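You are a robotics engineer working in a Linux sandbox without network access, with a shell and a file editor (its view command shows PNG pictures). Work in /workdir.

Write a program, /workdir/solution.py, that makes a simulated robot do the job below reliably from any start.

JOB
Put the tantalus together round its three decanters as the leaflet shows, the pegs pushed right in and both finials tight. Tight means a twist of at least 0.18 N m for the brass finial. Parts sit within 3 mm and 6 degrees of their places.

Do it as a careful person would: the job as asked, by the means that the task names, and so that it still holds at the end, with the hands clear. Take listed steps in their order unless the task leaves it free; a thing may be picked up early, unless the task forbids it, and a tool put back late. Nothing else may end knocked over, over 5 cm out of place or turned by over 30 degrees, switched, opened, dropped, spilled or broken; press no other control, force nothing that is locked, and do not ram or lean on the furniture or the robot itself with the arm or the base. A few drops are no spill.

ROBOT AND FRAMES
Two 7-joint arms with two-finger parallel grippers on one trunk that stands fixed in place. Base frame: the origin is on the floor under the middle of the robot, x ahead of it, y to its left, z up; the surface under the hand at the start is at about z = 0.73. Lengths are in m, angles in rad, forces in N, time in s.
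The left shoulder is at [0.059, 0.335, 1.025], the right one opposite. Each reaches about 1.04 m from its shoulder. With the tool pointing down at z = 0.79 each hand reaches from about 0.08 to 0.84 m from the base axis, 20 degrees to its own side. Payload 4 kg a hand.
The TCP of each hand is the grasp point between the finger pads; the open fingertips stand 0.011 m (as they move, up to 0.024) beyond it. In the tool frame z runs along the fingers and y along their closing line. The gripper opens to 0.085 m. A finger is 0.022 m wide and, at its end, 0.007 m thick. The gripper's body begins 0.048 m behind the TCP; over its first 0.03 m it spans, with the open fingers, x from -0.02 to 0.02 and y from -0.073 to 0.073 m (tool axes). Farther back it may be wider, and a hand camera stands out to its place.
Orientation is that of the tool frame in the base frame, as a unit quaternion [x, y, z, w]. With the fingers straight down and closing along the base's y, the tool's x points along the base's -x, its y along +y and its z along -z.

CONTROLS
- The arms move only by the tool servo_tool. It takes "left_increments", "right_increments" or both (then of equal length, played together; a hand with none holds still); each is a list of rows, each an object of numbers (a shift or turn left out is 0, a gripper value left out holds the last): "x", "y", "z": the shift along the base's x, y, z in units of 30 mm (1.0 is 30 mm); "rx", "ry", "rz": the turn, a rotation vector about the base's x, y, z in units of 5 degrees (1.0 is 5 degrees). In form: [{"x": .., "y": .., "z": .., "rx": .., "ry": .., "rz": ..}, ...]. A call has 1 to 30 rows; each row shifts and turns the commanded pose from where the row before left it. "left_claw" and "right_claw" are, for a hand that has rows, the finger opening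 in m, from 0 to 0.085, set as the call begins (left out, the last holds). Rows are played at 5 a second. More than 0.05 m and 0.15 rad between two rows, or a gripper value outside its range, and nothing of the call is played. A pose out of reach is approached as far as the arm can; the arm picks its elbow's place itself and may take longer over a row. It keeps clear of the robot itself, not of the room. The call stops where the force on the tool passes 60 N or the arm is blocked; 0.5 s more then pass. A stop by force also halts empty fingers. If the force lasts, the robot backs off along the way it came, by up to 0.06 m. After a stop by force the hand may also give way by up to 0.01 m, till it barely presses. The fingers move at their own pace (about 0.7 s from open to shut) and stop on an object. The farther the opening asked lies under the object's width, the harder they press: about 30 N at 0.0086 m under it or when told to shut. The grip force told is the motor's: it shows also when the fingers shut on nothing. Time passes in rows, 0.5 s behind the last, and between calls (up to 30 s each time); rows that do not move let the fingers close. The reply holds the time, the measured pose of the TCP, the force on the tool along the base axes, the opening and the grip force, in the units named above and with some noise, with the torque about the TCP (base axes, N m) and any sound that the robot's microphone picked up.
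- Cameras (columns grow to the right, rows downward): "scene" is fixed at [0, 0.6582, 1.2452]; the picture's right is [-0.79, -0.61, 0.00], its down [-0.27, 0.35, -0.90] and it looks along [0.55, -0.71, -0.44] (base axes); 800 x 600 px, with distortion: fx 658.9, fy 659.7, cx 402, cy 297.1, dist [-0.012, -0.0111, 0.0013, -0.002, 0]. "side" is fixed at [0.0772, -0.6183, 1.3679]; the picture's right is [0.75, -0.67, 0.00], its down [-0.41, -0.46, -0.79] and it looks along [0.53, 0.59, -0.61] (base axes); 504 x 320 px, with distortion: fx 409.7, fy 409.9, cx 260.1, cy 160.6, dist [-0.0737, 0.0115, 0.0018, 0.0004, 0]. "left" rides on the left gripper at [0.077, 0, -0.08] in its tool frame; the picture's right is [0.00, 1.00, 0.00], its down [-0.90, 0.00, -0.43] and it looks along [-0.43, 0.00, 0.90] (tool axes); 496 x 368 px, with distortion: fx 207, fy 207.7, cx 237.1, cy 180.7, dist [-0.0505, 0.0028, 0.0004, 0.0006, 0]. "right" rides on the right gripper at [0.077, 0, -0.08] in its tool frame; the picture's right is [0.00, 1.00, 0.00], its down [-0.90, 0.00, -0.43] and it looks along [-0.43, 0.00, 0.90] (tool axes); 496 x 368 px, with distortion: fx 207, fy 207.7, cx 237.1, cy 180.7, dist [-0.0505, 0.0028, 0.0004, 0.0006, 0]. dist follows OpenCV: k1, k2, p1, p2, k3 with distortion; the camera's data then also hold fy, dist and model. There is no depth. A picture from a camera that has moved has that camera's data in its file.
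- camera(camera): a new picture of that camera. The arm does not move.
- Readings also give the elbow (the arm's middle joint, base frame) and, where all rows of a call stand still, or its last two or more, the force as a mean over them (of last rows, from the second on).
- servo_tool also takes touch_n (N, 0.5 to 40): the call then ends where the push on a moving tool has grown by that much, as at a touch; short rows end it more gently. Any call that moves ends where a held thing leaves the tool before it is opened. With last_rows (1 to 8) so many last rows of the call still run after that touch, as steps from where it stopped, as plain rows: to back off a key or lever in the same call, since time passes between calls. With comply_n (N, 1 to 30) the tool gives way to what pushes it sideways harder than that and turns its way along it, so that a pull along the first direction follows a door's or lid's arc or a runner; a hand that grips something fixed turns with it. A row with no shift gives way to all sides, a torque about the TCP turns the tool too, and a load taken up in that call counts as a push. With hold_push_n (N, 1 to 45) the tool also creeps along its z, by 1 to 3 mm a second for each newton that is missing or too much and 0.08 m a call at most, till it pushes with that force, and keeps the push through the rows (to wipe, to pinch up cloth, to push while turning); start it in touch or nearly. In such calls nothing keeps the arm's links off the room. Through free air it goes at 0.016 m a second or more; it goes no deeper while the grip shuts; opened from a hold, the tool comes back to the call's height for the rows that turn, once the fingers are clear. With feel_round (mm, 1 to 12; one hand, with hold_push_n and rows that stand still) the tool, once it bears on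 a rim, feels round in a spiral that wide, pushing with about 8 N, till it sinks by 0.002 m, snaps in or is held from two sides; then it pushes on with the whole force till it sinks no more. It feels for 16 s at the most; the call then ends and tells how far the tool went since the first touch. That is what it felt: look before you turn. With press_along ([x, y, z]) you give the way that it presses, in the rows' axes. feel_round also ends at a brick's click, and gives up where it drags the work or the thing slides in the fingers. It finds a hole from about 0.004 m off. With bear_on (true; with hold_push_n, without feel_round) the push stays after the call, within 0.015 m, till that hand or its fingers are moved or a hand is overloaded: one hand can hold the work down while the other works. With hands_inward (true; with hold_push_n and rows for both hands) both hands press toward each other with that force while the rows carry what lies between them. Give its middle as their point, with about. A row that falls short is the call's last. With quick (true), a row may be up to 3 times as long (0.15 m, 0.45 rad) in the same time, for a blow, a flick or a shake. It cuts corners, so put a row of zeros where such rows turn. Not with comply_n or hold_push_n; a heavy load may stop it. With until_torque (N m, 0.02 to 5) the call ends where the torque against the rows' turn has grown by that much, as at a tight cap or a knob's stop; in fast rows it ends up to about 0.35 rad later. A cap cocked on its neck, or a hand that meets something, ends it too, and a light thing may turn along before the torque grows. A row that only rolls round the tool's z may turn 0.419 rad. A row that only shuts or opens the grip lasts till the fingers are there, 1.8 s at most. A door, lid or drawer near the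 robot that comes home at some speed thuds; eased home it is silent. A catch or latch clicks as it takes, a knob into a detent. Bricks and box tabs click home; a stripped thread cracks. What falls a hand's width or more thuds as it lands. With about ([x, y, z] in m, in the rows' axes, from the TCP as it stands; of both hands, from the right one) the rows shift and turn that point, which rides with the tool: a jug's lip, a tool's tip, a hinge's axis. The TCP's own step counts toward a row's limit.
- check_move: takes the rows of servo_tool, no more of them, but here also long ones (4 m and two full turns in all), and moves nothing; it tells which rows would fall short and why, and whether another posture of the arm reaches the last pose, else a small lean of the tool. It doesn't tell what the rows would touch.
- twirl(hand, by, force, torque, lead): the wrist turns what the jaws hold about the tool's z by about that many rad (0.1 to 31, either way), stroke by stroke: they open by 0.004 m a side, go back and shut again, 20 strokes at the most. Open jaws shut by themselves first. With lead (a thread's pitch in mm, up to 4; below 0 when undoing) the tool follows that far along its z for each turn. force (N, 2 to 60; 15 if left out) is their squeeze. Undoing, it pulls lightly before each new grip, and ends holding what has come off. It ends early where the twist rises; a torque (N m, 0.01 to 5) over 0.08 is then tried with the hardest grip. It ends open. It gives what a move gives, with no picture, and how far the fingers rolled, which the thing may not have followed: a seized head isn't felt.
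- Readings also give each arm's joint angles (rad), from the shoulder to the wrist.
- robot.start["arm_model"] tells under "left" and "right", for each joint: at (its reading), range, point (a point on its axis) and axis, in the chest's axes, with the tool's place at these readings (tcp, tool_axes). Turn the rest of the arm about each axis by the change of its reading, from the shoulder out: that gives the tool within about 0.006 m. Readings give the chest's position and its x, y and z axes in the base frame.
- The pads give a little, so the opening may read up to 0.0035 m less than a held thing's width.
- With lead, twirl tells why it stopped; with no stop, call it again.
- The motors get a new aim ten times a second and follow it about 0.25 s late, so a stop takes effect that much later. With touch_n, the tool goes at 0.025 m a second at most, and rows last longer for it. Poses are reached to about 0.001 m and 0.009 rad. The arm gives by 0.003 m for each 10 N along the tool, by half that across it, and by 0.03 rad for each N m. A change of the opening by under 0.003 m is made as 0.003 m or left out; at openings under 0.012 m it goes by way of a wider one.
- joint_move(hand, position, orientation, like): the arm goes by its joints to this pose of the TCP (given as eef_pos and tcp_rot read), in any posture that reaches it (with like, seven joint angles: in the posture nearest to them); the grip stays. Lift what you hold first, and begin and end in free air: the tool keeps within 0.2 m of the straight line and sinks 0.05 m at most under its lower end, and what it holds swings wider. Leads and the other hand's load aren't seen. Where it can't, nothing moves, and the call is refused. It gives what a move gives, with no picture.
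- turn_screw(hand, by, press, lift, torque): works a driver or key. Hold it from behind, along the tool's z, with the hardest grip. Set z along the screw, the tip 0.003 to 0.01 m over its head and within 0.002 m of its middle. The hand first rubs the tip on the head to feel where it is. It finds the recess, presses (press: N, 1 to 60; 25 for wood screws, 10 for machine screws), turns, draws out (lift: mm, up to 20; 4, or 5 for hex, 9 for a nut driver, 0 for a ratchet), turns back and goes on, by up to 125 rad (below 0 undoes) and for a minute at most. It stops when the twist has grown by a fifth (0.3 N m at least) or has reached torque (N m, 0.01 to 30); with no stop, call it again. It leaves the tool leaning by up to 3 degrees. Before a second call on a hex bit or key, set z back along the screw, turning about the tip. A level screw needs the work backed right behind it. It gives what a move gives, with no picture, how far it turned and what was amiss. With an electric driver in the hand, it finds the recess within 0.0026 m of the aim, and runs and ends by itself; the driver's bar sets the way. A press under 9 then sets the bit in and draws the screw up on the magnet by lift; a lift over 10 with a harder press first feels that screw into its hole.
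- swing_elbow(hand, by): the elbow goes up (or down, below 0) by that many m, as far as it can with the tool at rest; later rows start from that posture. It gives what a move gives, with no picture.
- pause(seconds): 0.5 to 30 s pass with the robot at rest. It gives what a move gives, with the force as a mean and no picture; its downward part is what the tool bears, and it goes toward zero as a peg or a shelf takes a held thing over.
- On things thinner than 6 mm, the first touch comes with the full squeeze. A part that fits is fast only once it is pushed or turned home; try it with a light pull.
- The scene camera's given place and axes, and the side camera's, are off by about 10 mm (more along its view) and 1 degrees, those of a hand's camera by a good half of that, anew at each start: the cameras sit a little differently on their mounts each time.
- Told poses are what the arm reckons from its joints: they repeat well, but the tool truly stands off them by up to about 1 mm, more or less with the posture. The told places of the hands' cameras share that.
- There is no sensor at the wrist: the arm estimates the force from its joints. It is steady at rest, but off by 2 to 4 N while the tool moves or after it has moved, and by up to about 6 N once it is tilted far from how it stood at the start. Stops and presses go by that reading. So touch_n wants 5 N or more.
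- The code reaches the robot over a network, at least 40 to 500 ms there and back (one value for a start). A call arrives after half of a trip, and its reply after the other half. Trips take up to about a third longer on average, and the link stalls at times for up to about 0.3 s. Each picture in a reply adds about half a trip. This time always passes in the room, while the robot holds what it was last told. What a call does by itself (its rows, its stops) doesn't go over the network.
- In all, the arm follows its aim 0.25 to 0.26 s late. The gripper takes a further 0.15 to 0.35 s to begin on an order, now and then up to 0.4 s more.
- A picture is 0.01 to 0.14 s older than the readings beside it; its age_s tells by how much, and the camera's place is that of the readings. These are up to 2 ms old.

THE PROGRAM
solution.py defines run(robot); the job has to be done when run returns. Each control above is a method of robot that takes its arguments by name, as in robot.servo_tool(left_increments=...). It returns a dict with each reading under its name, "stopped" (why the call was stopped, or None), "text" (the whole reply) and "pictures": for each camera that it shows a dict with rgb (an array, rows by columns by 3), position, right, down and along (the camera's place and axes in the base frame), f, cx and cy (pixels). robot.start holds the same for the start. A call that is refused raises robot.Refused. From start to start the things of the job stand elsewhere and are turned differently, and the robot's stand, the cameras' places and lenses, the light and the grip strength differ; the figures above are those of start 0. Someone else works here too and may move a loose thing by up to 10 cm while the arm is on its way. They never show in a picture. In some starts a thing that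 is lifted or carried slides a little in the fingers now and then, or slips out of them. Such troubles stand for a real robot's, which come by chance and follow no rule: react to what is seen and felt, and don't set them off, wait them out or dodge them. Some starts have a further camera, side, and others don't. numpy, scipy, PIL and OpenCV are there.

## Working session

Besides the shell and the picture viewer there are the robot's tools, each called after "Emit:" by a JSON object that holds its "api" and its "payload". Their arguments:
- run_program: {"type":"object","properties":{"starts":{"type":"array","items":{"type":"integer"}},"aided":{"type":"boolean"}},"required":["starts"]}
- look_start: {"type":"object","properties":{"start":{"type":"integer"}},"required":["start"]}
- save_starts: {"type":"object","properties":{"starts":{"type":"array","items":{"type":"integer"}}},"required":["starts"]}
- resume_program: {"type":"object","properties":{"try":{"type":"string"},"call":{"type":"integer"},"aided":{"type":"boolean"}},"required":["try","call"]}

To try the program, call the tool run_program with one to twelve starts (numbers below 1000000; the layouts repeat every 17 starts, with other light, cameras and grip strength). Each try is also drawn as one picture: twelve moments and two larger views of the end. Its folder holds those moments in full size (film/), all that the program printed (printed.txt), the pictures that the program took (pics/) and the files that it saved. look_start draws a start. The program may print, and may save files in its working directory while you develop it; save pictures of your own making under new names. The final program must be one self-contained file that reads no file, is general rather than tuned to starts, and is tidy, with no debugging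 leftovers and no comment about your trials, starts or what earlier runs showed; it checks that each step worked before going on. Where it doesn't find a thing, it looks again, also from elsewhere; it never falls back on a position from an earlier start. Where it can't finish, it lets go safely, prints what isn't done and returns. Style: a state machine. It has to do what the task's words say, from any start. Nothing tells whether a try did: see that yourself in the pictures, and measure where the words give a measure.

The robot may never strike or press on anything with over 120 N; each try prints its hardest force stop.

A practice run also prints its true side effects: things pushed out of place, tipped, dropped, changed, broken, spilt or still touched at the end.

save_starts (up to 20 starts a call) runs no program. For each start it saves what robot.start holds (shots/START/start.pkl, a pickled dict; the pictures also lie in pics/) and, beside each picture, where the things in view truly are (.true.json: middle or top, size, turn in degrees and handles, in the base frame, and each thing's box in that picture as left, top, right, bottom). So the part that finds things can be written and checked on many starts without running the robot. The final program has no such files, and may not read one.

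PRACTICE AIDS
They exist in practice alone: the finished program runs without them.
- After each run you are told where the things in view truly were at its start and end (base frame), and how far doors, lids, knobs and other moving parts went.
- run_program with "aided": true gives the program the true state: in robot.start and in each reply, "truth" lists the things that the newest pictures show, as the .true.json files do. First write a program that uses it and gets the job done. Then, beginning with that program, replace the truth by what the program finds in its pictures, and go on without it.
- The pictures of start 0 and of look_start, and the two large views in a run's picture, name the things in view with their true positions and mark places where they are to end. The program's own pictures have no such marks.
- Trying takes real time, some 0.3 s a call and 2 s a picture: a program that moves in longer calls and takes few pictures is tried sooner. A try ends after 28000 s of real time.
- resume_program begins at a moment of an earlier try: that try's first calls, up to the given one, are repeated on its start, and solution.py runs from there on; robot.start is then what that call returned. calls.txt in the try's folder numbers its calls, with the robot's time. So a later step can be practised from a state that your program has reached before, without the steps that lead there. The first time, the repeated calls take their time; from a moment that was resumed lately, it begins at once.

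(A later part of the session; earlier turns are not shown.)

```bash
cd /workdir && cat src/e_plans.py src/f_robot.py
```

```text
# ---------------------------------------------------------------- grips and plans

HOVER, LIFT, SLACK = 55 * MM, 30 * MM * Z, 18 * MM

Hold = namedtuple("Hold", "pose width cost")
Goal = namedtuple("Goal", "pose way hands")
Leg = namedtuple("Leg", "hand hold width take leave stop")


def holds(shape, height, width, tilts, backs, rolls=(0,), spin=0, aside=0, cost=0):
    """Tool poses in a part's frame for gripping it at a height on its axis, or aside (mm, degrees).

    The tool is tilted about the closing line, rolled across it, and kept back from the axis.
    The first of each list is the best.
    """
    found = []
    for tilt, back, roll in itertools.product({*tilts, *np.negative(tilts)}, backs,
                                              {*rolls, *np.negative(rolls)}):
        pose = (turn(Z * spin * DEG) @ shift((aside * MM, 0, height * MM)) @ turn(X * roll * DEG)
                @ turn(Y * tilt * DEG) @ DOWN @ shift(-Z * back * MM))
        if gaps(hand_spheres(width * MM + SLACK), pose, [Part("held", shape, pose=UPRIGHT)]) > 2 * MM:
            awkward = abs(abs(tilt) - tilts[0]) / 70 + abs(back - backs[0]) / 10 + abs(roll) / 60
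            found.append(Hold(pose, width * MM, cost + awkward))
    return found


HOLDS = {
    POST: (holds(POST, 106, 26, (65, 57, 48, 75, 90, 105), (10,), spin=90)
           + holds(POST, 106, 46, (65, 57, 75, 90), (10, 18), cost=0.5)),
    PEG: (holds(PEG, 0, 15, (110,), (15,))
          + holds(PEG, 4, 15, (90, 100), (18, 19.5), cost=0.6)),
    DECANTER: (holds(DECANTER, 123, 29, range(0, 76, 15), (14,))
               + holds(DECANTER, 55, 58, (60, 75, 90), (5,), cost=1.5)),
    STOPPER: (holds(STOPPER, 38, 29, range(0, 91, 15), (10, 14, 17))
              + holds(STOPPER, 5, 16, (115, 100, 130), (16,), cost=1.5)),
    BAR: (holds(BAR, 49.7, 12, (0, 20), (10, 19), (0, 15, 28, 40, 55, 75, 95))
          + [hold for aside in (0, 70, -70, 110, -110)
             for hold in holds(BAR, 6.75, 13.5, (0, 35), (14,), (90,), aside=aside, cost=abs(aside) / 50)]),
    FINIAL: holds(FINIAL, 11.3, 26, range(0, 76, 15), (15.7, 18, 20)),
}


def rate(shape, options, pose, way, obstacles):
    """The cost, by hand, hold and spin, of taking or leaving a part that comes or goes by a way."""
    costs = np.empty((len(HANDS), len(options), len(shape.spins)))
    tools = pose @ shape.spins @ np.array([hold.pose for hold in options])[:, None]
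    widths = np.array([hold.width for hold in options])
    for (k, hand), width in itertools.product(enumerate(HANDS), set(widths)):
        alike = tools[widths == width]
        costs[k, widths == width] = effort(hand, alike, (way, -HOVER * alike[..., :3, 2]),
                                           hand_spheres(width + SLACK), obstacles)
    return costs


def stops(world, part, keep_free):
    """Free places to put a part down at: for each its pose, its cost and the number of its rest."""
    clearance = world.clearance(world.around() + keep_free)
    spots = FLOOR[::3, ::3][clearance[::3, ::3] > 25 * MM]
    found = []
    for number, rest in enumerate(part.shape.rests[:3] if len(spots) else ()):
        for heading in headings(part.shape, rest, 8 if number else 12):
            skin = apply(heading @ rest, part.shape.skin[::2])
            room = clearance[to_cells(spots[:, None] + skin)].min(1)
            for handy in grid((0.4, 0.55)[:1 + (part.shape.round and not number)], (0.3, 0, -0.3), [TABLE]):
                costs = norm(spots - handy, axis=1) + 3 * (1 - room.clip(max=0.06) / 0.06) ** 2
                k = costs.argmin()
                if room[k] > 15 * MM:
                    found.append((shift(spots[k]) @ heading @ rest, costs[k] + 0.5 * number, number))
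    return found


def plan(world, part, goal, obstacles, keep_free, tool_states):
    """Yield first legs, the best first, of ways to bring a part to a goal.

    Without a goal any free place will do. The way may lead by stops on the table, where the
    part is turned over, gripped anew or left for the other hand. A hold costs more each time
    that it has been tried on the part, so that the plans don't go round in circles.
    """
    shape, options = part.shape, HOLDS[part.shape]
    own = np.array([[hold.cost + 0.4 * part.tried[hand, h] for h, hold in enumerate(options)] for hand in HANDS])
    first = rate(shape, options, part.pose, LIFT, obstacles) + own[..., None]
    poses, rates, to_go = [], [], []
    if goal:
        poses, rates, to_go = [goal.pose], [rate(shape, options, goal.pose, goal.way, obstacles)], [0]
        rates[0][[hand not in goal.hands for hand in HANDS]] = np.inf
        if shape is FINIAL:
            rates[0][:, [hold.pose[2, 2] > -0.999 for hold in options]] = np.inf
    if np.isinf(first).all() or (goal and np.isinf(rates[0]).all()):
        return
    for by_stops in (False, True) if goal else (True,):
        if by_stops:
            for pose, cost, number in stops(world, part, [] if goal else keep_free):
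                poses.append(pose)
                rates.append(rate(shape, options, shift(2 * MM * Z) @ pose, LIFT, obstacles) + cost / 2)
                to_go.append(np.inf if goal or number else cost / 2)
        if not poses:
            return
        best = np.array(rates).min(-1)
        links = 1 + (best[:, None] + best + own).min((-1, -2))
        for _ in range(3):
            to_go = list(np.minimum(to_go, (links + to_go).min(1)))
        totals = first.min(-1) + best + np.reshape(to_go, (-1, 1, 1))
        legs = []
        for stop, k, h in zip(*np.unravel_index(np.argsort(totals, None)[:12], totals.shape)):
            takes, leaves = (pose @ shape.spins @ options[h].pose for pose in (part.pose, poses[stop]))
            a, b = to_states(HANDS[k], takes), to_states(HANDS[k], leaves)
            costs = (to_go[stop] + first[k, h][:, None] + rates[stop][k, h]
                     + 0.3 * stride(a - tool_states[k])[:, None] + 0.6 * stride(a[:, None] - b))
            for _ in range(3):
                i, j = np.unravel_index(costs.argmin(), costs.shape)
                if costs[i, j] < (20 if by_stops else 3):
                    legs.append((costs[i, j], Leg(HANDS[k], h, options[h].width, takes[i], leaves[j],
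                                                  None if goal and not stop else poses[stop])))
                near = 2 if shape.round else 0
                costs[max(i - near, 0):i + near + 1] = costs[:, max(j - near, 0):j + near + 1] = np.inf
        yield from (leg for _, leg in sorted(legs, key=lambda entry: entry[0]))


# ---------------------------------------------------------------- the leaflet

class Slot:
    """A place on the plinth for one of some parts, and the slots of what bears it.

    The part goes in along its axis by depth, and waits before that by lead farther out. A light
    touch leaves it short of home by short. All three count along the part's z. A part that
    stands out by more than within has met the rim; out is how far the one in the slot does.
    """

    def __init__(self, parts, pose, depth, lead, short=0.0, within=4 * MM, hosts=()):
        self.parts, self.pose, self.hosts = parts, pose, hosts
        self.depth, self.lead, self.short, self.within = depth, lead, short, within
        self.out, self.done = 0.0, False

    @property
    def part(self):
        return next((part for part in self.parts if part.slot is self), None)

    def place(self, plinth_pose):
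        """The pose of a part that is home, given where the parts that bear it stand."""
        pose = plinth_pose @ self.pose
        if self.hosts:
            spots = np.array([apply(host.part.pose, Z * (self.pose[2, 3] + self.depth - host.pose[2, 3]))[0]
                              for host in self.hosts])
            pose[:2, 3] = spots.mean(0)[:2]
            if len(spots) == 2:
                across = spots[1] - spots[0]
                pose[:3, :3] = turn(Z * np.arctan2(across[1], across[0]))[:3, :3]
        return pose

    def way_out(self, pose):
        """The shift from a part's pose at home to where it waits before going in."""
        return pose[..., :3, 2] * (self.depth + self.lead)


def leaflet(world):
    """The steps of the leaflet, each with the slots that it fills, from left to right."""
    ends, foot = (-POST_SPAN, POST_SPAN), PLINTH_TOP - TENON
    stud = STUD_TOP - POST_TOP
    posts = [Slot(world.posts, shift((x, 0, foot)), TENON, 12 * MM) for x in ends]
    pegs = [Slot(world.pegs, shift((x, -PLINTH_FRONT - PEG_HEAD, PEG_HEIGHT)) @ turn(-X * np.pi / 2),
                 PEG_HEAD - PEG_LENGTH, -8 * MM, short=-18 * MM) for x in ends]
    decanters = [Slot([part], shift((k * POCKET_PITCH, 0, POCKET_FLOOR)), PLINTH_TOP - POCKET_FLOOR,
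                      12 * MM, within=9 * MM) for part, k in zip(world.decanters, (-1, 0, 1))]
    stoppers = [Slot([part], host.pose @ shift(Z * (NECK_TOP - PLUG)), PLUG, 20 * MM, 13 * MM, 13 * MM, [host])
                for part, host in zip(world.stoppers, decanters)]
    bar = [Slot([world.bar], shift(Z * (foot + POST_TOP)), stud, 12 * MM, hosts=posts)]
    finials = [Slot(world.finials, host.pose @ shift(Z * (POST_TOP + BAR_THICK)), stud - BAR_THICK,
                    30 * MM, 6.5 * MM, 9 * MM, [host]) for host in posts]
    return dict(posts=posts, pegs=pegs, decanters=decanters, stoppers=stoppers, bar=bar, finials=finials)


SHUT, ROUND_A_PEG = hand_spheres(0), np.vstack([hand_spheres(0), hand_spheres(15 * MM + SLACK)])
PUSHER = (turn(X * np.pi / 2) @ shift((0, -18.7 * MM, 17.3 * MM))
          @ turn(Z * np.pi / 2) @ turn(Y * -20 * DEG) @ DOWN)
WEB_GRIPS = np.array([shift((x, 0, 46.5 * MM)) @ turn(Z * way) @ DOWN
                      for x in (-POCKET_PITCH / 2, POCKET_PITCH / 2) for way in (np.pi / 2, -np.pi / 2)])
WEB, WORK_ROOM = 11.5 * MM, Shape(blocks=[((0, 0, 50), (380, 420, 100))])


def backstop_poses():
    """Poses of a shut hand that touches the plinth from behind, beside a post at x = 0."""
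    plinth, post = Part("plinth", PLINTH, pose=UPRIGHT), Part("post", POST, pose=shift(Z * 7 * MM))
    back, aside, heading, half = grid((0, 5), (-35, -30, -25, 25, 30, 35), (83, 90, 97), (0, 180)).T * DEG
    tools = (turn(np.outer(back, -X)) @ turn(np.outer(aside, Y))
             @ turn(np.outer(heading + half, Z)) @ DOWN)
    tools[:, :3, 3] = (0, PLINTH_FRONT + 20 * MM, 18 * MM) - 21 * MM * tools[:, :3, 2]
    tools[:, 1, 3] -= gaps(SHUT[SHUT[:, 2] > 5 * MM], tools, [plinth])
    return tools[(gaps(SHUT, tools, [plinth]) > -0.3 * MM) & (gaps(SHUT, tools, [post]) > 8 * MM)]


BACKSTOPS = backstop_poses()


def lane_costs(slot, plinth_poses, obstacles):
    """For each hand, the cost of pushing a peg all the way into its slot."""
    poses = plinth_poses @ slot.pose
    return np.array([effort(hand, poses @ PUSHER, [slot.way_out(poses)], ROUND_A_PEG, obstacles, 4 * MM)
                     for hand in HANDS])


def teams(slot, plinth_pose, obstacles):
    """Ways to push a peg, the best first: the cost, the pushing hand and the other's pose."""
    lanes = lane_costs(slot, plinth_pose[None], obstacles)[:, 0]
    tools = plinth_pose @ shift(X * slot.pose[0, 3]) @ BACKSTOPS
    back = plinth_pose[:3, 1] * 10 * MM
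    found = []
    for pusher, backer, lane in zip(HANDS, HANDS[::-1], lanes):
        costs = lane + effort(backer, tools, [back, back - HOVER * tools[:, :3, 2]], SHUT, obstacles)
        found += [(cost, pusher, tool) for cost, tool in zip(costs, tools) if np.isfinite(cost)]
    return sorted(found, key=lambda entry: entry[0])


def work_pose(world, steps):
    """A pose of the plinth, near its present one, where the hands get at peg holes and studs."""
    moves = grid(np.arange(-0.09, 0.091, 0.01), np.arange(-0.12, 0.121, 0.006), np.arange(-12, 13, 4) * DEG)
    poses = turn(np.outer(moves[:, 2], Z)) @ world.plinth.pose
    poses[:, :3, 3] = world.plinth.pose[:3, 3] + moves * (1, 1, 0)
    far = norm(moves[:, :2], axis=1)
    costs = 10 * far + 60 * (far - 0.04).clip(0) + 2 * abs(moves[:, 2]) + 0.5 * (stride(moves) > MM)
    fixtures = [part for part in world.fixtures if part.sure]
    costs[gaps(PLINTH.spheres(), poses, fixtures) < 12 * MM] = np.inf
    costs[world.clearance([])[to_cells(apply(poses, PLINTH.skin))].min(1) == 0] += 3
    for peg, finial in zip(steps["pegs"], steps["finials"]):
        costs += lane_costs(peg, poses, fixtures).min(0) if not peg.done else 0
        tools = poses @ finial.pose @ shift(Z * 33 * MM) @ turn(np.outer((0, np.pi), Z))[:, None] @ DOWN
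        costs += np.min([effort(hand, tools, [HOVER * Z], SHUT, []) for hand in HANDS], axis=(0, 1))
    best, least = None, np.inf
    for k in np.argsort(costs)[:300]:
        if costs[k] >= least:
            break
        cost = costs[k]
        for peg in steps["pegs"]:
            team = teams(peg, poses[k], fixtures)[:1]
            cost += 0 if peg.done else team[0][0] - lane_costs(peg, poses[[k]], fixtures).min() if team else np.inf
        if cost < least:
            best, least = poses[k], cost
    if best is None:
        raise Setback("there is no place for the plinth where the hands get at it")
    return best


# ---------------------------------------------------------------- the robot

ROW_UNITS = np.repeat((30 * MM, 5 * DEG), 3)
OPEN, GIVE_ALONG = 85 * MM, 0.25 * MM


def to_rows(poses):
    steps = (between(a, b) / ROW_UNITS for a, b in zip(poses, poses[1:]))
    return [dict(zip(("x", "y", "z", "rx", "ry", "rz"), map(float, step))) for step in steps]


def straight(start, goal, count):
    """Evenly spaced poses along the straight way to a goal."""
    motion = between(start, goal)
    return [moved(start, motion * (k + 1) / count) for k in range(count)]


def backed(tool, by=HOVER):
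    """A tool pose drawn back along the fingers."""
    return tool @ shift(-Z * by)


class Arm:
    """One arm: its last readings, its camera and the part that it holds.

    grip is the tool's pose in the frame of the load. While the hand is in among things,
    way_back holds the free pose that it came from. A folded wrist is bent the other way round.
    """

    def __init__(self, hand, start):
        self.hand = hand
        self.load = self.grip = self.way_back = None
        self.read(start)
        self.mount = np.eye(4)
        self.camera_in_tool = inv(self.pose) @ camera_pose(start["pictures"][hand])

    def read(self, reply):
        self.pose = shift(reply[self.hand + "_eef_pos"])
        self.pose[:3, :3] = Rotation.from_quat(reply[self.hand + "_tcp_rot"]).as_matrix()
        joints = reply[self.hand + "_joint angles"]
        self.twist, self.folded = np.pi - OUTWARD[self.hand] * joints[6], joints[5] < 0
        self.width = reply[self.hand + "_width"]
        self.force = np.array(reply.get(self.hand + "_mean force", reply[self.hand + "_force"]))
        if self.load:
            self.load.pose = self.pose @ inv(self.grip)

    @property
    def state(self):
        return to_states(self.hand, self.pose, None if self.folded else self.twist)

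    def spheres(self, opening=None):
        """What moves with the tool: the hand, also at a new opening, and its load."""
        spheres = [hand_spheres(width) for width in (self.width, opening) if width is not None]
        if self.load:
            spheres.append(self.load.shape.spheres(self.grip))
        return np.vstack(spheres)


class Rig:
    """Both arms, moved along lists of tool poses."""

    def __init__(self, robot):
        self.robot = robot
        self.arms = {hand: Arm(hand, robot.start) for hand in HANDS}

    def other(self, arm):
        return self.arms[HANDS[1 - HANDS.index(arm.hand)]]

    def call(self, control, **arguments):
        """Use a control and take its readings in; gives the reply."""
        try:
            reply = getattr(self.robot, control)(**arguments)
        except self.robot.Refused as refusal:
            raise Setback(f"{control} was refused: {refusal}") from refusal
        for arm in self.arms.values():
            arm.read(reply)
        for arm in self.arms.values():
            if arm.load and ("left the tool" in (reply["stopped"] or "") or arm.width < 4 * MM):
                lost, arm.load = arm.load, None
                lost.sure = False
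                raise Setback(f"the {lost.name} slipped out of the fingers")
        return reply

    def play(self, paths, claw=None, still=2, **options):
        """Move arms through equally long lists of poses; tells whether a touch ended the move."""
        rows = {arm: to_rows([arm.pose, *poses]) + [{"x": 0.0}] * still for arm, poses in paths.items()}
        for first in range(0, max(map(len, rows.values())), 30):
            for arm in rows:
                options[arm.hand + "_increments"] = rows[arm][first:first + 30]
                if claw is not None:
                    options[arm.hand + "_claw"] = float(np.clip(claw, 0, OPEN))
            stopped = self.call("servo_tool", **options)["stopped"]
            if stopped and "as much as was asked" in stopped:
                return True
            if stopped:
                raise Setback(stopped)
        return False

    def slide(self, arm, goal, step=15 * MM, **options):
        """Go straight to a tool pose; tells whether a touch ended the move."""
        motion = between(arm.pose, goal)
        count = int(max(norm(motion[:3]) / step, norm(motion[3:]) / min(0.12, 6 * step))) + 1
        return self.play({arm: straight(arm.pose, goal, count)}, **options)

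    def settle(self, arm, goal):
        """Go to a near tool pose in free air, correcting for what the joints fall short by."""
        for _ in range(4):
            if stride(between(arm.pose, goal) * (1, 1, 1, 0.4, 0.4, 0.4)) < 0.6 * MM:
                break
            self.slide(arm, goal)

    def creep(self, arm, goal, what):
        """Go straight and slowly to a tool pose where nothing should be met."""
        if self.slide(arm, goal, 5 * MM, touch_n=10):
            raise Setback(f"the {arm.hand} hand met something on its way to the {what}")

    def lower(self, arm, goal):
        """Go down toward a tool pose, and a little beyond, until the load bears; then ease off."""
        free = arm.force[2]
        if not self.slide(arm, goal, 4 * MM, touch_n=7):
            self.slide(arm, shift(-6 * MM * Z) @ goal, 2 * MM, touch_n=7)
        self.play({arm: []}, still=3)
        if arm.force[2] - free > 5:
            self.slide(arm, shift(Z * GIVE_ALONG * (arm.force[2] - free - 3)) @ arm.pose)

    def push(self, arm, ahead, distance, limit, stay=None):
        """Push step by step, by a distance or up to a force, and ease off again.

        The hand that is to stay backs the work and keeps its place. Gives how far the push
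        went, and whether the force ended it.
        """
        starts = {each: each.pose for each in (arm, stay) if each}
        free, step = arm.force, (6 if stay else 2.5) * MM

        def gone():
            moves = [between(start, each.pose)[:3] @ ahead for each, start in starts.items()]
            return moves[0] - sum(moves[1:])

        def force():
            return (free - arm.force) @ ahead

        def advance(by):
            goals = {**starts, arm: shift(ahead * (gone() + by)) @ starts[arm]}
            self.play({each: straight(each.pose, goal, 3) for each, goal in goals.items()}, still=3)

        for _ in range(45):
            if gone() > distance - MM or force() > limit:
                break
            advance(min(step, distance - gone() + 1.5 * MM))
        result = gone(), force() > limit
        for _ in range(15):
            if force() > 4:
                advance(-step * min(1, force() / 8))
        return result

    def set_claw(self, arm, opening):
        self.play({arm: []}, claw=opening, still=5)

    def can_follow(self, arm, path):
        """Whether the robot itself finds that the arm gets along a path of states."""
        lengths = stride(np.diff(path, axis=0)) + 1e-6
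        counts = 1 + ((30 - len(lengths)) * lengths / lengths.sum()).astype(int)
        states = [np.linspace(a, b, n + 1)[1:] for a, b, n in zip(path, path[1:], counts)]
        rows = to_rows([arm.pose, *to_poses(np.vstack(states))])
        try:
            reply = self.robot.check_move(**{arm.hand + "_increments": rows})
        except self.robot.Refused:
            return False
        return not any("would fall short" in key for key in reply)

    def follow(self, arm, path, claw=None):
        """Travel along a path of states, easing into each corner."""
        step = (30 if arm.load else 42) * MM
        poses = []
        for a, b in zip(path, path[1:]):
            count = int(max(norm(b[:3] - a[:3]) / step, norm(b[3:] - a[3:]) / 0.135)) + 1
            shares = np.r_[0.5:count, count, count] / count
            poses += list(to_poses(a + np.outer(shares, b - a)))
        self.play({arm: poses}, claw=claw, still=1)
        if stride(between(arm.pose, poses[-1])) > 6 * MM:
            self.slide(arm, poses[-1])
        if stride(between(arm.pose, poses[-1])) > 6 * MM:
            raise Setback(f"the {arm.hand} arm fell short of its goal")

    def look(self, arm):
        picture = self.robot.camera(camera=arm.hand)["pictures"][arm.hand]
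        arm.pose = camera_pose(picture) @ inv(arm.camera_in_tool)
        if arm.load:
            arm.load.pose = arm.pose @ inv(arm.grip)
        return View(picture, arm.mount, arm.pose, arm.width)
```

```bash
cd /workdir && cat src/g_skills.py
```

```text
# ---------------------------------------------------------------- skills

HIGH_VIEWS = ((0.45, 0.15, 10), (0.62, 0.22, 20), (0.5, 0.38, 90),
              (0.55, 0.05, 90), (0.5, 0.18, 180), (0.52, 0.17, 260))
USUAL_JOINTS = [0.0, 0.2, 0.0, 1.5, 0.0, 1.4, 2.1]
STILL, HELD, SLID = (0.01,) * 6, (0.6, 0.3, 0.6, 0.3, 0.5, 0.3), (5, 0.4, 5, 0.5, 6, 0.5)
SEATED, AMISS = (1.2, 1.2, 1.5, 0.7, 0.7, 1.5), (3, 3, 8, 3, 3, 3)
NUDGES = np.array([(0, 0), (0, 0), (1.3, 0), (-1.3, 0), (0, 1.3), (0, -1.3),
                   (1.8, 1.8), (-1.8, -1.8), (1.8, -1.8), (-1.8, 1.8)]) * MM


def tool_at(hand, x, y, z, heading):
    """The pose of a tool that points down, with y and the heading counted outward."""
    return to_poses(np.array([x, OUTWARD[hand] * y, z, 0, 0, OUTWARD[hand] * heading * DEG]))


class Worker(Rig):
    """What the robot can do with the things on the table: look, take, put down and fit."""

    def __init__(self, robot):
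        super().__init__(robot)
        self.world, self.lights, self.keep_free = World(), {}, []

    # ---- getting about

    def obstacles(self, arm, *left_out):
        return self.world.around(arm.load, *left_out) + [Part("hand", HAND, pose=self.other(arm).pose)]

    def try_travel(self, arm, tool, claw=None):
        """Go to a tool pose by a clear path; tells whether there is one."""
        path = find_path(arm.hand, arm.state, to_states(arm.hand, tool), arm.spheres(claw), self.obstacles(arm))
        if path is None or not self.can_follow(arm, path):
            return False
        self.follow(arm, path, claw)
        return True

    def travel(self, arm, tool, claw=None):
        if not self.try_travel(arm, tool, claw):
            raise Setback(f"there is no clear path for the {arm.hand} hand")

    def park(self, arm):
        """Take an arm out of the other's way; one that is wound up gets its usual posture back."""
        parked, high = (tool_at(arm.hand, x, 0.42, z, 70) for x, z in ((0.3, 1.05), (0.36, 1.12)))
        if not arm.folded and (stride(between(arm.pose, parked)) < 20 * MM or self.try_travel(arm, parked)):
            return
        for _ in range(6):
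            if arm.pose[2, 3] > 1.09 or any(self.try_travel(arm, tool_at(arm.hand, 0.42, 0.3, 1.1, heading))
                                            for heading in (180, 100, 260, 40, 320)):
                self.call("joint_move", hand=arm.hand, position=high[:3, 3].tolist(), like=USUAL_JOINTS,
                          orientation=Rotation.from_matrix(high[:3, :3]).as_quat().tolist())
                break
            self.creep(arm, shift(LIFT) @ backed(arm.pose, 10 * MM), "free air")
        self.travel(arm, parked)

    def get_ready(self, arm):
        """Leave the table to one arm."""
        self.park(self.other(arm))
        if arm.folded:
            self.park(arm)

    def approach(self, tools, opening, left_out=(), hands=HANDS, costs=0, hover=HOVER):
        """Hover before the handiest of some tool poses; gives the arm and the pose, or Nones."""
        options = []
        for arm in (self.arms[hand] for hand in hands):
            total = costs + 0.4 * stride(to_states(arm.hand, tools) - arm.state) + effort(
                arm.hand, tools, [-hover * tools[:, :3, 2]], hand_spheres(opening), self.world.around(*left_out))
            options += [(total[k], arm, tools[k]) for k in np.flatnonzero(np.isfinite(total))]
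        for _, arm, tool in sorted(options, key=lambda option: option[0])[:8]:
            self.get_ready(arm)
            if self.try_travel(arm, backed(tool, hover), opening):
                return arm, tool
        return None, None

    def withdraw(self, arm):
        """Leave the things by the way that the hand came."""
        self.slide(arm, arm.way_back)
        arm.way_back = None

    # ---- looking

    def see(self, arm):
        view = self.look(arm)
        view.sort_colours(self.lights[arm.hand])
        return view

    def look_over(self, arm, attempt):
        """Pictures of the table from high up; each further attempt looks from elsewhere."""
        self.get_ready(arm)
        views, other_way = [], np.sin(2.0 * attempt) * np.array([-0.05, 0.08, 25])
        for x, y, heading in HIGH_VIEWS + other_way:
            if any(self.try_travel(arm, tool_at(arm.hand, x, y, z, heading), OPEN) for z in (1.02, 1.07)):
                views.append(self.look(arm))
        if not views:
            raise Setback(f"the {arm.hand} hand gets nowhere to look")
        if arm.hand not in self.lights:
            self.lights[arm.hand] = table_light(views)
        for view in views:
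            view.sort_colours(self.lights[arm.hand])
        return views

    def look_round(self, point, distance, hands=HANDS):
        """Pictures of a point from four sides, with the tool a distance from it or more."""
        views = []
        for side in range(4):
            heading, lean, across, farther = grid(90 * side + np.array([-30, 0, 30]), (0, -25, 25),
                                                  (0, -25, 25), (0, 0.05, 0.11)).T
            states = np.c_[np.tile(point, (len(lean), 1)), np.c_[across, lean, heading] * DEG]
            tools = to_poses(states) @ shift(np.outer(distance + farther, -Z))
            costs = 10 * farther + (abs(across) + abs(lean + 10)) / 80
            clear = gaps(hand_spheres(OPEN), tools, self.world.around()) > 0.9 * BERTH
            arm, _ = self.approach(tools[clear], OPEN, (), hands, costs[clear], 0)
            if arm:
                views.append(self.see(arm))
        return views

    def spot(self, part, views):
        """Note where a part, or the plinth, lies now."""
        pose, quality = self.world.follow_up(part, views)
        if quality < FOUND:
            part.sure = False
            raise Setback(f"the {part.name} is not where it was")
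        self.world.put(part, pose)

    def track(self, arm, view):
        """Note how the load sits in the fingers now."""
        near = STILL if arm.load.colour in ORDER else HELD
        pose, quality = self.world.follow_up(arm.load, [view], doubt(near, arm.pose), doubt(SLID, arm.pose))
        if quality > FOUND:
            arm.load.pose, arm.grip = pose, inv(pose) @ arm.pose

    def locate(self, slot, views):
        """Note where the plinth and what bears a slot stand; gives the slot's place."""
        world, plinth = self.world, self.world.plinth
        if not slot.hosts and (near := world.best_views(plinth, plinth.pose, views)):
            self.spot(plinth, near)
        for host in slot.hosts:
            part = host.part
            pose, quality = world.find_upright(part, part.shape.like(plinth.pose @ host.pose, part.pose), views)
            if quality is not None and quality < FOUND:
                plinth.sure = False
                raise Setback(f"the {part.name} is not where it was")
            part.pose = part.pose if quality is None else pose
        return slot.place(plinth.pose)

    def measure(self, slot, views):
        """How far a part stands out of its slot, by the views; endless if it is awry or gone."""
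        part, home = slot.part, self.locate(slot, views)
        home = part.shape.like(home, part.pose)
        part.pose = home @ shift(Z * np.sign(slot.depth) * slot.out)
        pose, quality = self.world.follow_up(part, views, doubt(SEATED, home), doubt(AMISS, home))
        middle = shift(part.shape.middle)
        off = between(UPRIGHT, inv(home @ middle) @ pose @ middle)
        if quality < FOUND or norm(off[:2]) > 4 * MM + 0.05 * abs(off[2]) or norm(off[3:]) > 7 * DEG:
            return np.inf
        part.pose, slot.out = shift(home[:3, :3] @ off[:3]) @ home, off[2] * np.sign(slot.depth)
        return slot.out

    def inspect(self, slot, arm):
        """Look how a part sits in its slot; gives how far it stands out."""
        part, out = slot.part, self.measure(slot, [self.see(arm)])
        if np.isinf(out):
            part.sure, part.slot = False, None
            raise Setback(f"the {part.name} is not in its place")
        return out

    # ---- taking and leaving

    def take(self, arm, part, leg):
        """Grip a part as a leg says, wherever the camera then shows it to be, and lift it."""
        hold = inv(part.pose) @ leg.take
        self.travel(arm, backed(leg.take), leg.width + SLACK)
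        for _ in range(3):
            self.spot(part, [self.see(arm)])
            error = stride(between(arm.pose, backed(part.pose @ hold)))
            if stride(between(leg.take, part.pose @ hold)) > 15 * MM:
                raise Setback(f"the {part.name} has been moved")
            self.settle(arm, backed(part.pose @ hold))
            if error < 4 * MM:
                break
        arm.way_back = arm.pose
        self.creep(arm, part.pose @ hold, part.name)
        self.spot(part, [self.see(arm)])
        if stride(between(arm.pose, part.pose @ hold)) > 6 * MM:
            raise Setback(f"the {part.name} has been moved")
        self.settle(arm, part.pose @ hold)
        self.set_claw(arm, 0)
        if abs(arm.width - leg.width) > 4 * MM:
            self.set_claw(arm, leg.width + SLACK)
            part.sure = False
            raise Setback(f"the fingers did not get the {part.name}")
        left_over = between(UPRIGHT, inv(part.pose @ hold) @ arm.pose) * (1, 0, 1, 0, 1, 0)
        arm.load, arm.grip, arm.way_back = part, hold @ moved(UPRIGHT, left_over), shift(LIFT) @ arm.pose
        self.withdraw(arm)

    def let_go(self, arm):
        """Open the fingers and draw them back."""
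        arm.load, arm.way_back = None, backed(arm.pose)
        self.set_claw(arm, arm.width + 0.7 * SLACK)
        self.withdraw(arm)

    def put_down(self, arm, pose):
        """Set the load down on the table, from where it hangs over its place."""
        part = arm.load
        self.track(arm, self.see(arm))
        tool = part.shape.like(pose, part.pose) @ arm.grip
        arm.way_back = shift(LIFT) @ tool
        self.settle(arm, arm.way_back)
        self.lower(arm, tool)
        self.let_go(arm)
        part.pose = at_rest(part.shape, part.pose)
        self.spot(part, [self.see(arm)])

    def put_anywhere(self, arm):
        """Set the load down at the handiest free place."""
        part, options = arm.load, []
        for pose, cost, _ in stops(self.world, part, self.keep_free):
            poses = pose @ part.shape.spins
            tools = shift(2 * MM * Z) @ poses @ arm.grip
            costs = cost + 0.6 * stride(to_states(arm.hand, tools) - arm.state) + effort(
                arm.hand, tools, [LIFT], hand_spheres(arm.width + SLACK), self.obstacles(arm))
            options += [(costs[k], poses[k]) for k in np.argsort(costs)[:2] if np.isfinite(costs[k])]
        for _, pose in sorted(options, key=lambda option: option[0])[:12]:
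            if self.try_travel(arm, shift(LIFT) @ pose @ arm.grip):
                return self.put_down(arm, pose)
        raise Setback(f"there is no place to put the {part.name} down")

    def can_carry(self, arm, part, leg, way):
        """Whether there are clear paths, within the arm's reach, for all of a leg."""
        take, leave = (to_states(arm.hand, tool) for tool in (leg.take, leg.leave))
        hover, lifted, before = (state + np.r_[by, 0, 0, 0] for state, by in (
            (take, -HOVER * leg.take[:3, 2]), (take, LIFT), (leave, way)))
        laden = np.vstack([hand_spheres(leg.width), part.shape.spheres(inv(part.pose) @ leg.take)])
        there = find_path(arm.hand, arm.state, hover, arm.spheres(leg.width + SLACK), self.obstacles(arm))
        if there is None:
            return False
        onward = find_path(arm.hand, lifted, before, laden, self.obstacles(arm, part))
        return onward is not None and self.can_follow(arm, np.array([*there, take, *onward, leave]))

    def bring(self, part, goal=None, waiting=()):
        """Do the next move toward a goal, or set a part aside.

        Gives the arm if it now holds the part before the goal. waiting lists the parts for
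        which this one is being taken out of the way.
        """
        world, states = self.world, [arm.state for arm in self.arms.values()]
        for leg in itertools.islice(plan(world, part, goal, world.around(part), self.keep_free, states), 30):
            arm, way = self.arms[leg.hand], goal.way if leg.stop is None else LIFT
            self.get_ready(arm)
            part.tried[leg.hand, leg.hold] += 1
            if self.can_carry(arm, part, leg, way):
                pose = leg.leave @ inv(leg.take) @ part.pose
                self.take(arm, part, leg)
                self.travel(arm, shift(way) @ pose @ arm.grip)
                return arm if leg.stop is None else self.put_down(arm, pose)
        fixed = world.around(part, *(other for other in world.loose() if other not in waiting))
        for leg in itertools.islice(plan(world, part, goal, fixed, self.keep_free, states), 10):
            tools = np.array([leg.take, backed(leg.take), leg.leave, backed(leg.leave)])
            if len(waiting) < 3 and self.clear_away(hand_spheres(leg.width + SLACK), tools, (*waiting, part)):
                return None
        part.snags += 1
        raise Setback(f"the hands don't get at the {part.name}")

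    def clear_away(self, spheres, tools, waiting=()):
        """Move the loose part that is most in the way of spheres; tells whether there is one."""
        near = {part: gaps(spheres, tools, [part]).min() for part in self.world.loose() if part not in waiting}
        part = min(near, key=near.get, default=None)
        if part is None or near[part] > 8 * MM:
            return False
        self.bring(part, None, waiting)
        return True

    # ---- fitting

    def line_up(self, arm, slot, views):
        """Hold the load squarely before its slot; gives the tool's pose for the load at home."""
        for _ in range(4):
            views.append(self.see(arm))
            self.track(arm, views[-1])
            home = self.locate(slot, views)
            tool = arm.load.shape.like(home, arm.load.pose) @ arm.grip
            before = shift(slot.way_out(home)) @ tool
            error = stride(between(arm.pose, before))
            if error > 12 * MM:
                self.travel(arm, before)
                views.clear()
            self.settle(arm, before)
            if error < 1.5 * MM:
                break
        arm.way_back = arm.pose
        return tool

    def look_along(self, arm):
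        """Pictures from either side of the hand's place, along the load, and back to that place."""
        start, views = arm.pose, []
        along = arm.load.pose[:3, 0] * np.sign(arm.load.pose[:3, 0] @ start[:3, 0])
        for by in (-0.07, 0.1):
            if self.try_travel(arm, shift(along * by + (-0.045, 0, 0.02)) @ start):
                views.append(self.see(arm))
        self.travel(arm, start)
        return views

    def insert(self, arm, slot):
        """Lower the load into its slot until it bears, trying again where it meets the rim."""
        part, plinth = arm.load, self.world.plinth
        views = self.look_along(arm) if len(slot.hosts) == 2 else []
        for nudge in NUDGES:
            tool = shift(plinth.pose[:3, :2] @ nudge) @ self.line_up(arm, slot, views)
            self.settle(arm, shift(Z * (slot.depth + 8 * MM)) @ tool)
            self.lower(arm, shift(Z * slot.short) @ tool)
            if part.shape is STOPPER:
                self.push(arm, -Z, arm.pose[2, 3] - tool[2, 3] + 7 * MM, 20)
            self.track(arm, self.see(arm))
            slot.out = part.pose[2, 3] - slot.place(plinth.pose)[2, 3]
            if slot.out < -5 * MM:
                break
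            if slot.out < slot.within:
                part.slot, arm.way_back = slot, None
                return
            self.slide(arm, shift(Z * (slot.depth + slot.lead - slot.out)) @ arm.pose)
            del views[2 * (len(slot.hosts) == 2):]
        plinth.sure = False
        raise Setback(f"the {part.name} does not go in")

    def feed(self, arm, stay, slot):
        """Push the peg in the fingers most of the way into its hole, against the other hand."""
        for nudge in NUDGES:
            tool = self.line_up(arm, slot, [])
            home = slot.place(self.world.plinth.pose)
            ahead = home[:3, 2]
            self.settle(arm, shift(slot.way_out(home) + home[:3, :2] @ nudge) @ tool)
            gone, _ = self.push(arm, ahead, 12 * MM - slot.lead, 14, stay)
            if gone > 6 * MM - slot.lead:
                arm.load.slot, arm.load, arm.way_back = slot, None, None
                gone += self.push(arm, ahead, slot.short - slot.depth - slot.lead - gone, 21, stay)[0]
                slot.out = -slot.depth - slot.lead - gone
                slot.part.pose = home @ shift(-Z * slot.out)
                return self.let_go(arm)
            self.withdraw(arm)
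        raise Setback("the peg does not go in")

    def back_up(self, stay, tools):
        """Set a shut hand against the back of the plinth, in one of some tool poses."""
        back = self.world.plinth.pose[:3, 1]
        for tool in tools[:10]:
            behind = shift(10 * MM * back) @ tool
            if self.try_travel(stay, backed(behind), 0):
                stay.way_back = backed(behind)
                self.creep(stay, behind, "back of the plinth")
                return self.creep(stay, shift(-1.5 * MM * back) @ tool, "back of the plinth")
        raise Setback("the other hand does not get behind the plinth")

    def drive_home(self, arm, stay, slot):
        """Push a peg that sticks out with the shut fingertips; tells whether it is then home."""
        out = self.inspect(slot, arm)
        for limit in (28, 38):
            home = slot.place(self.world.plinth.pose)
            tool = shift(-home[:3, 2] * (out + 5 * MM)) @ home @ PUSHER
            arm.way_back = backed(tool)
            self.slide(arm, arm.way_back, claw=0)
            self.creep(arm, tool, "peg")
            self.settle(arm, tool)
            gone, stalled = self.push(arm, home[:3, 2], out + 12 * MM, limit, stay)
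            self.slide(arm, shift(-5 * MM * home[:3, 2]) @ arm.pose)
            self.withdraw(arm)
            self.set_claw(arm, 40 * MM)
            slot.out = max(0, out + 5 * MM - gone)
            out = self.inspect(slot, arm)
            if stalled and out < 1.5 * MM:
                return True
        return False
```

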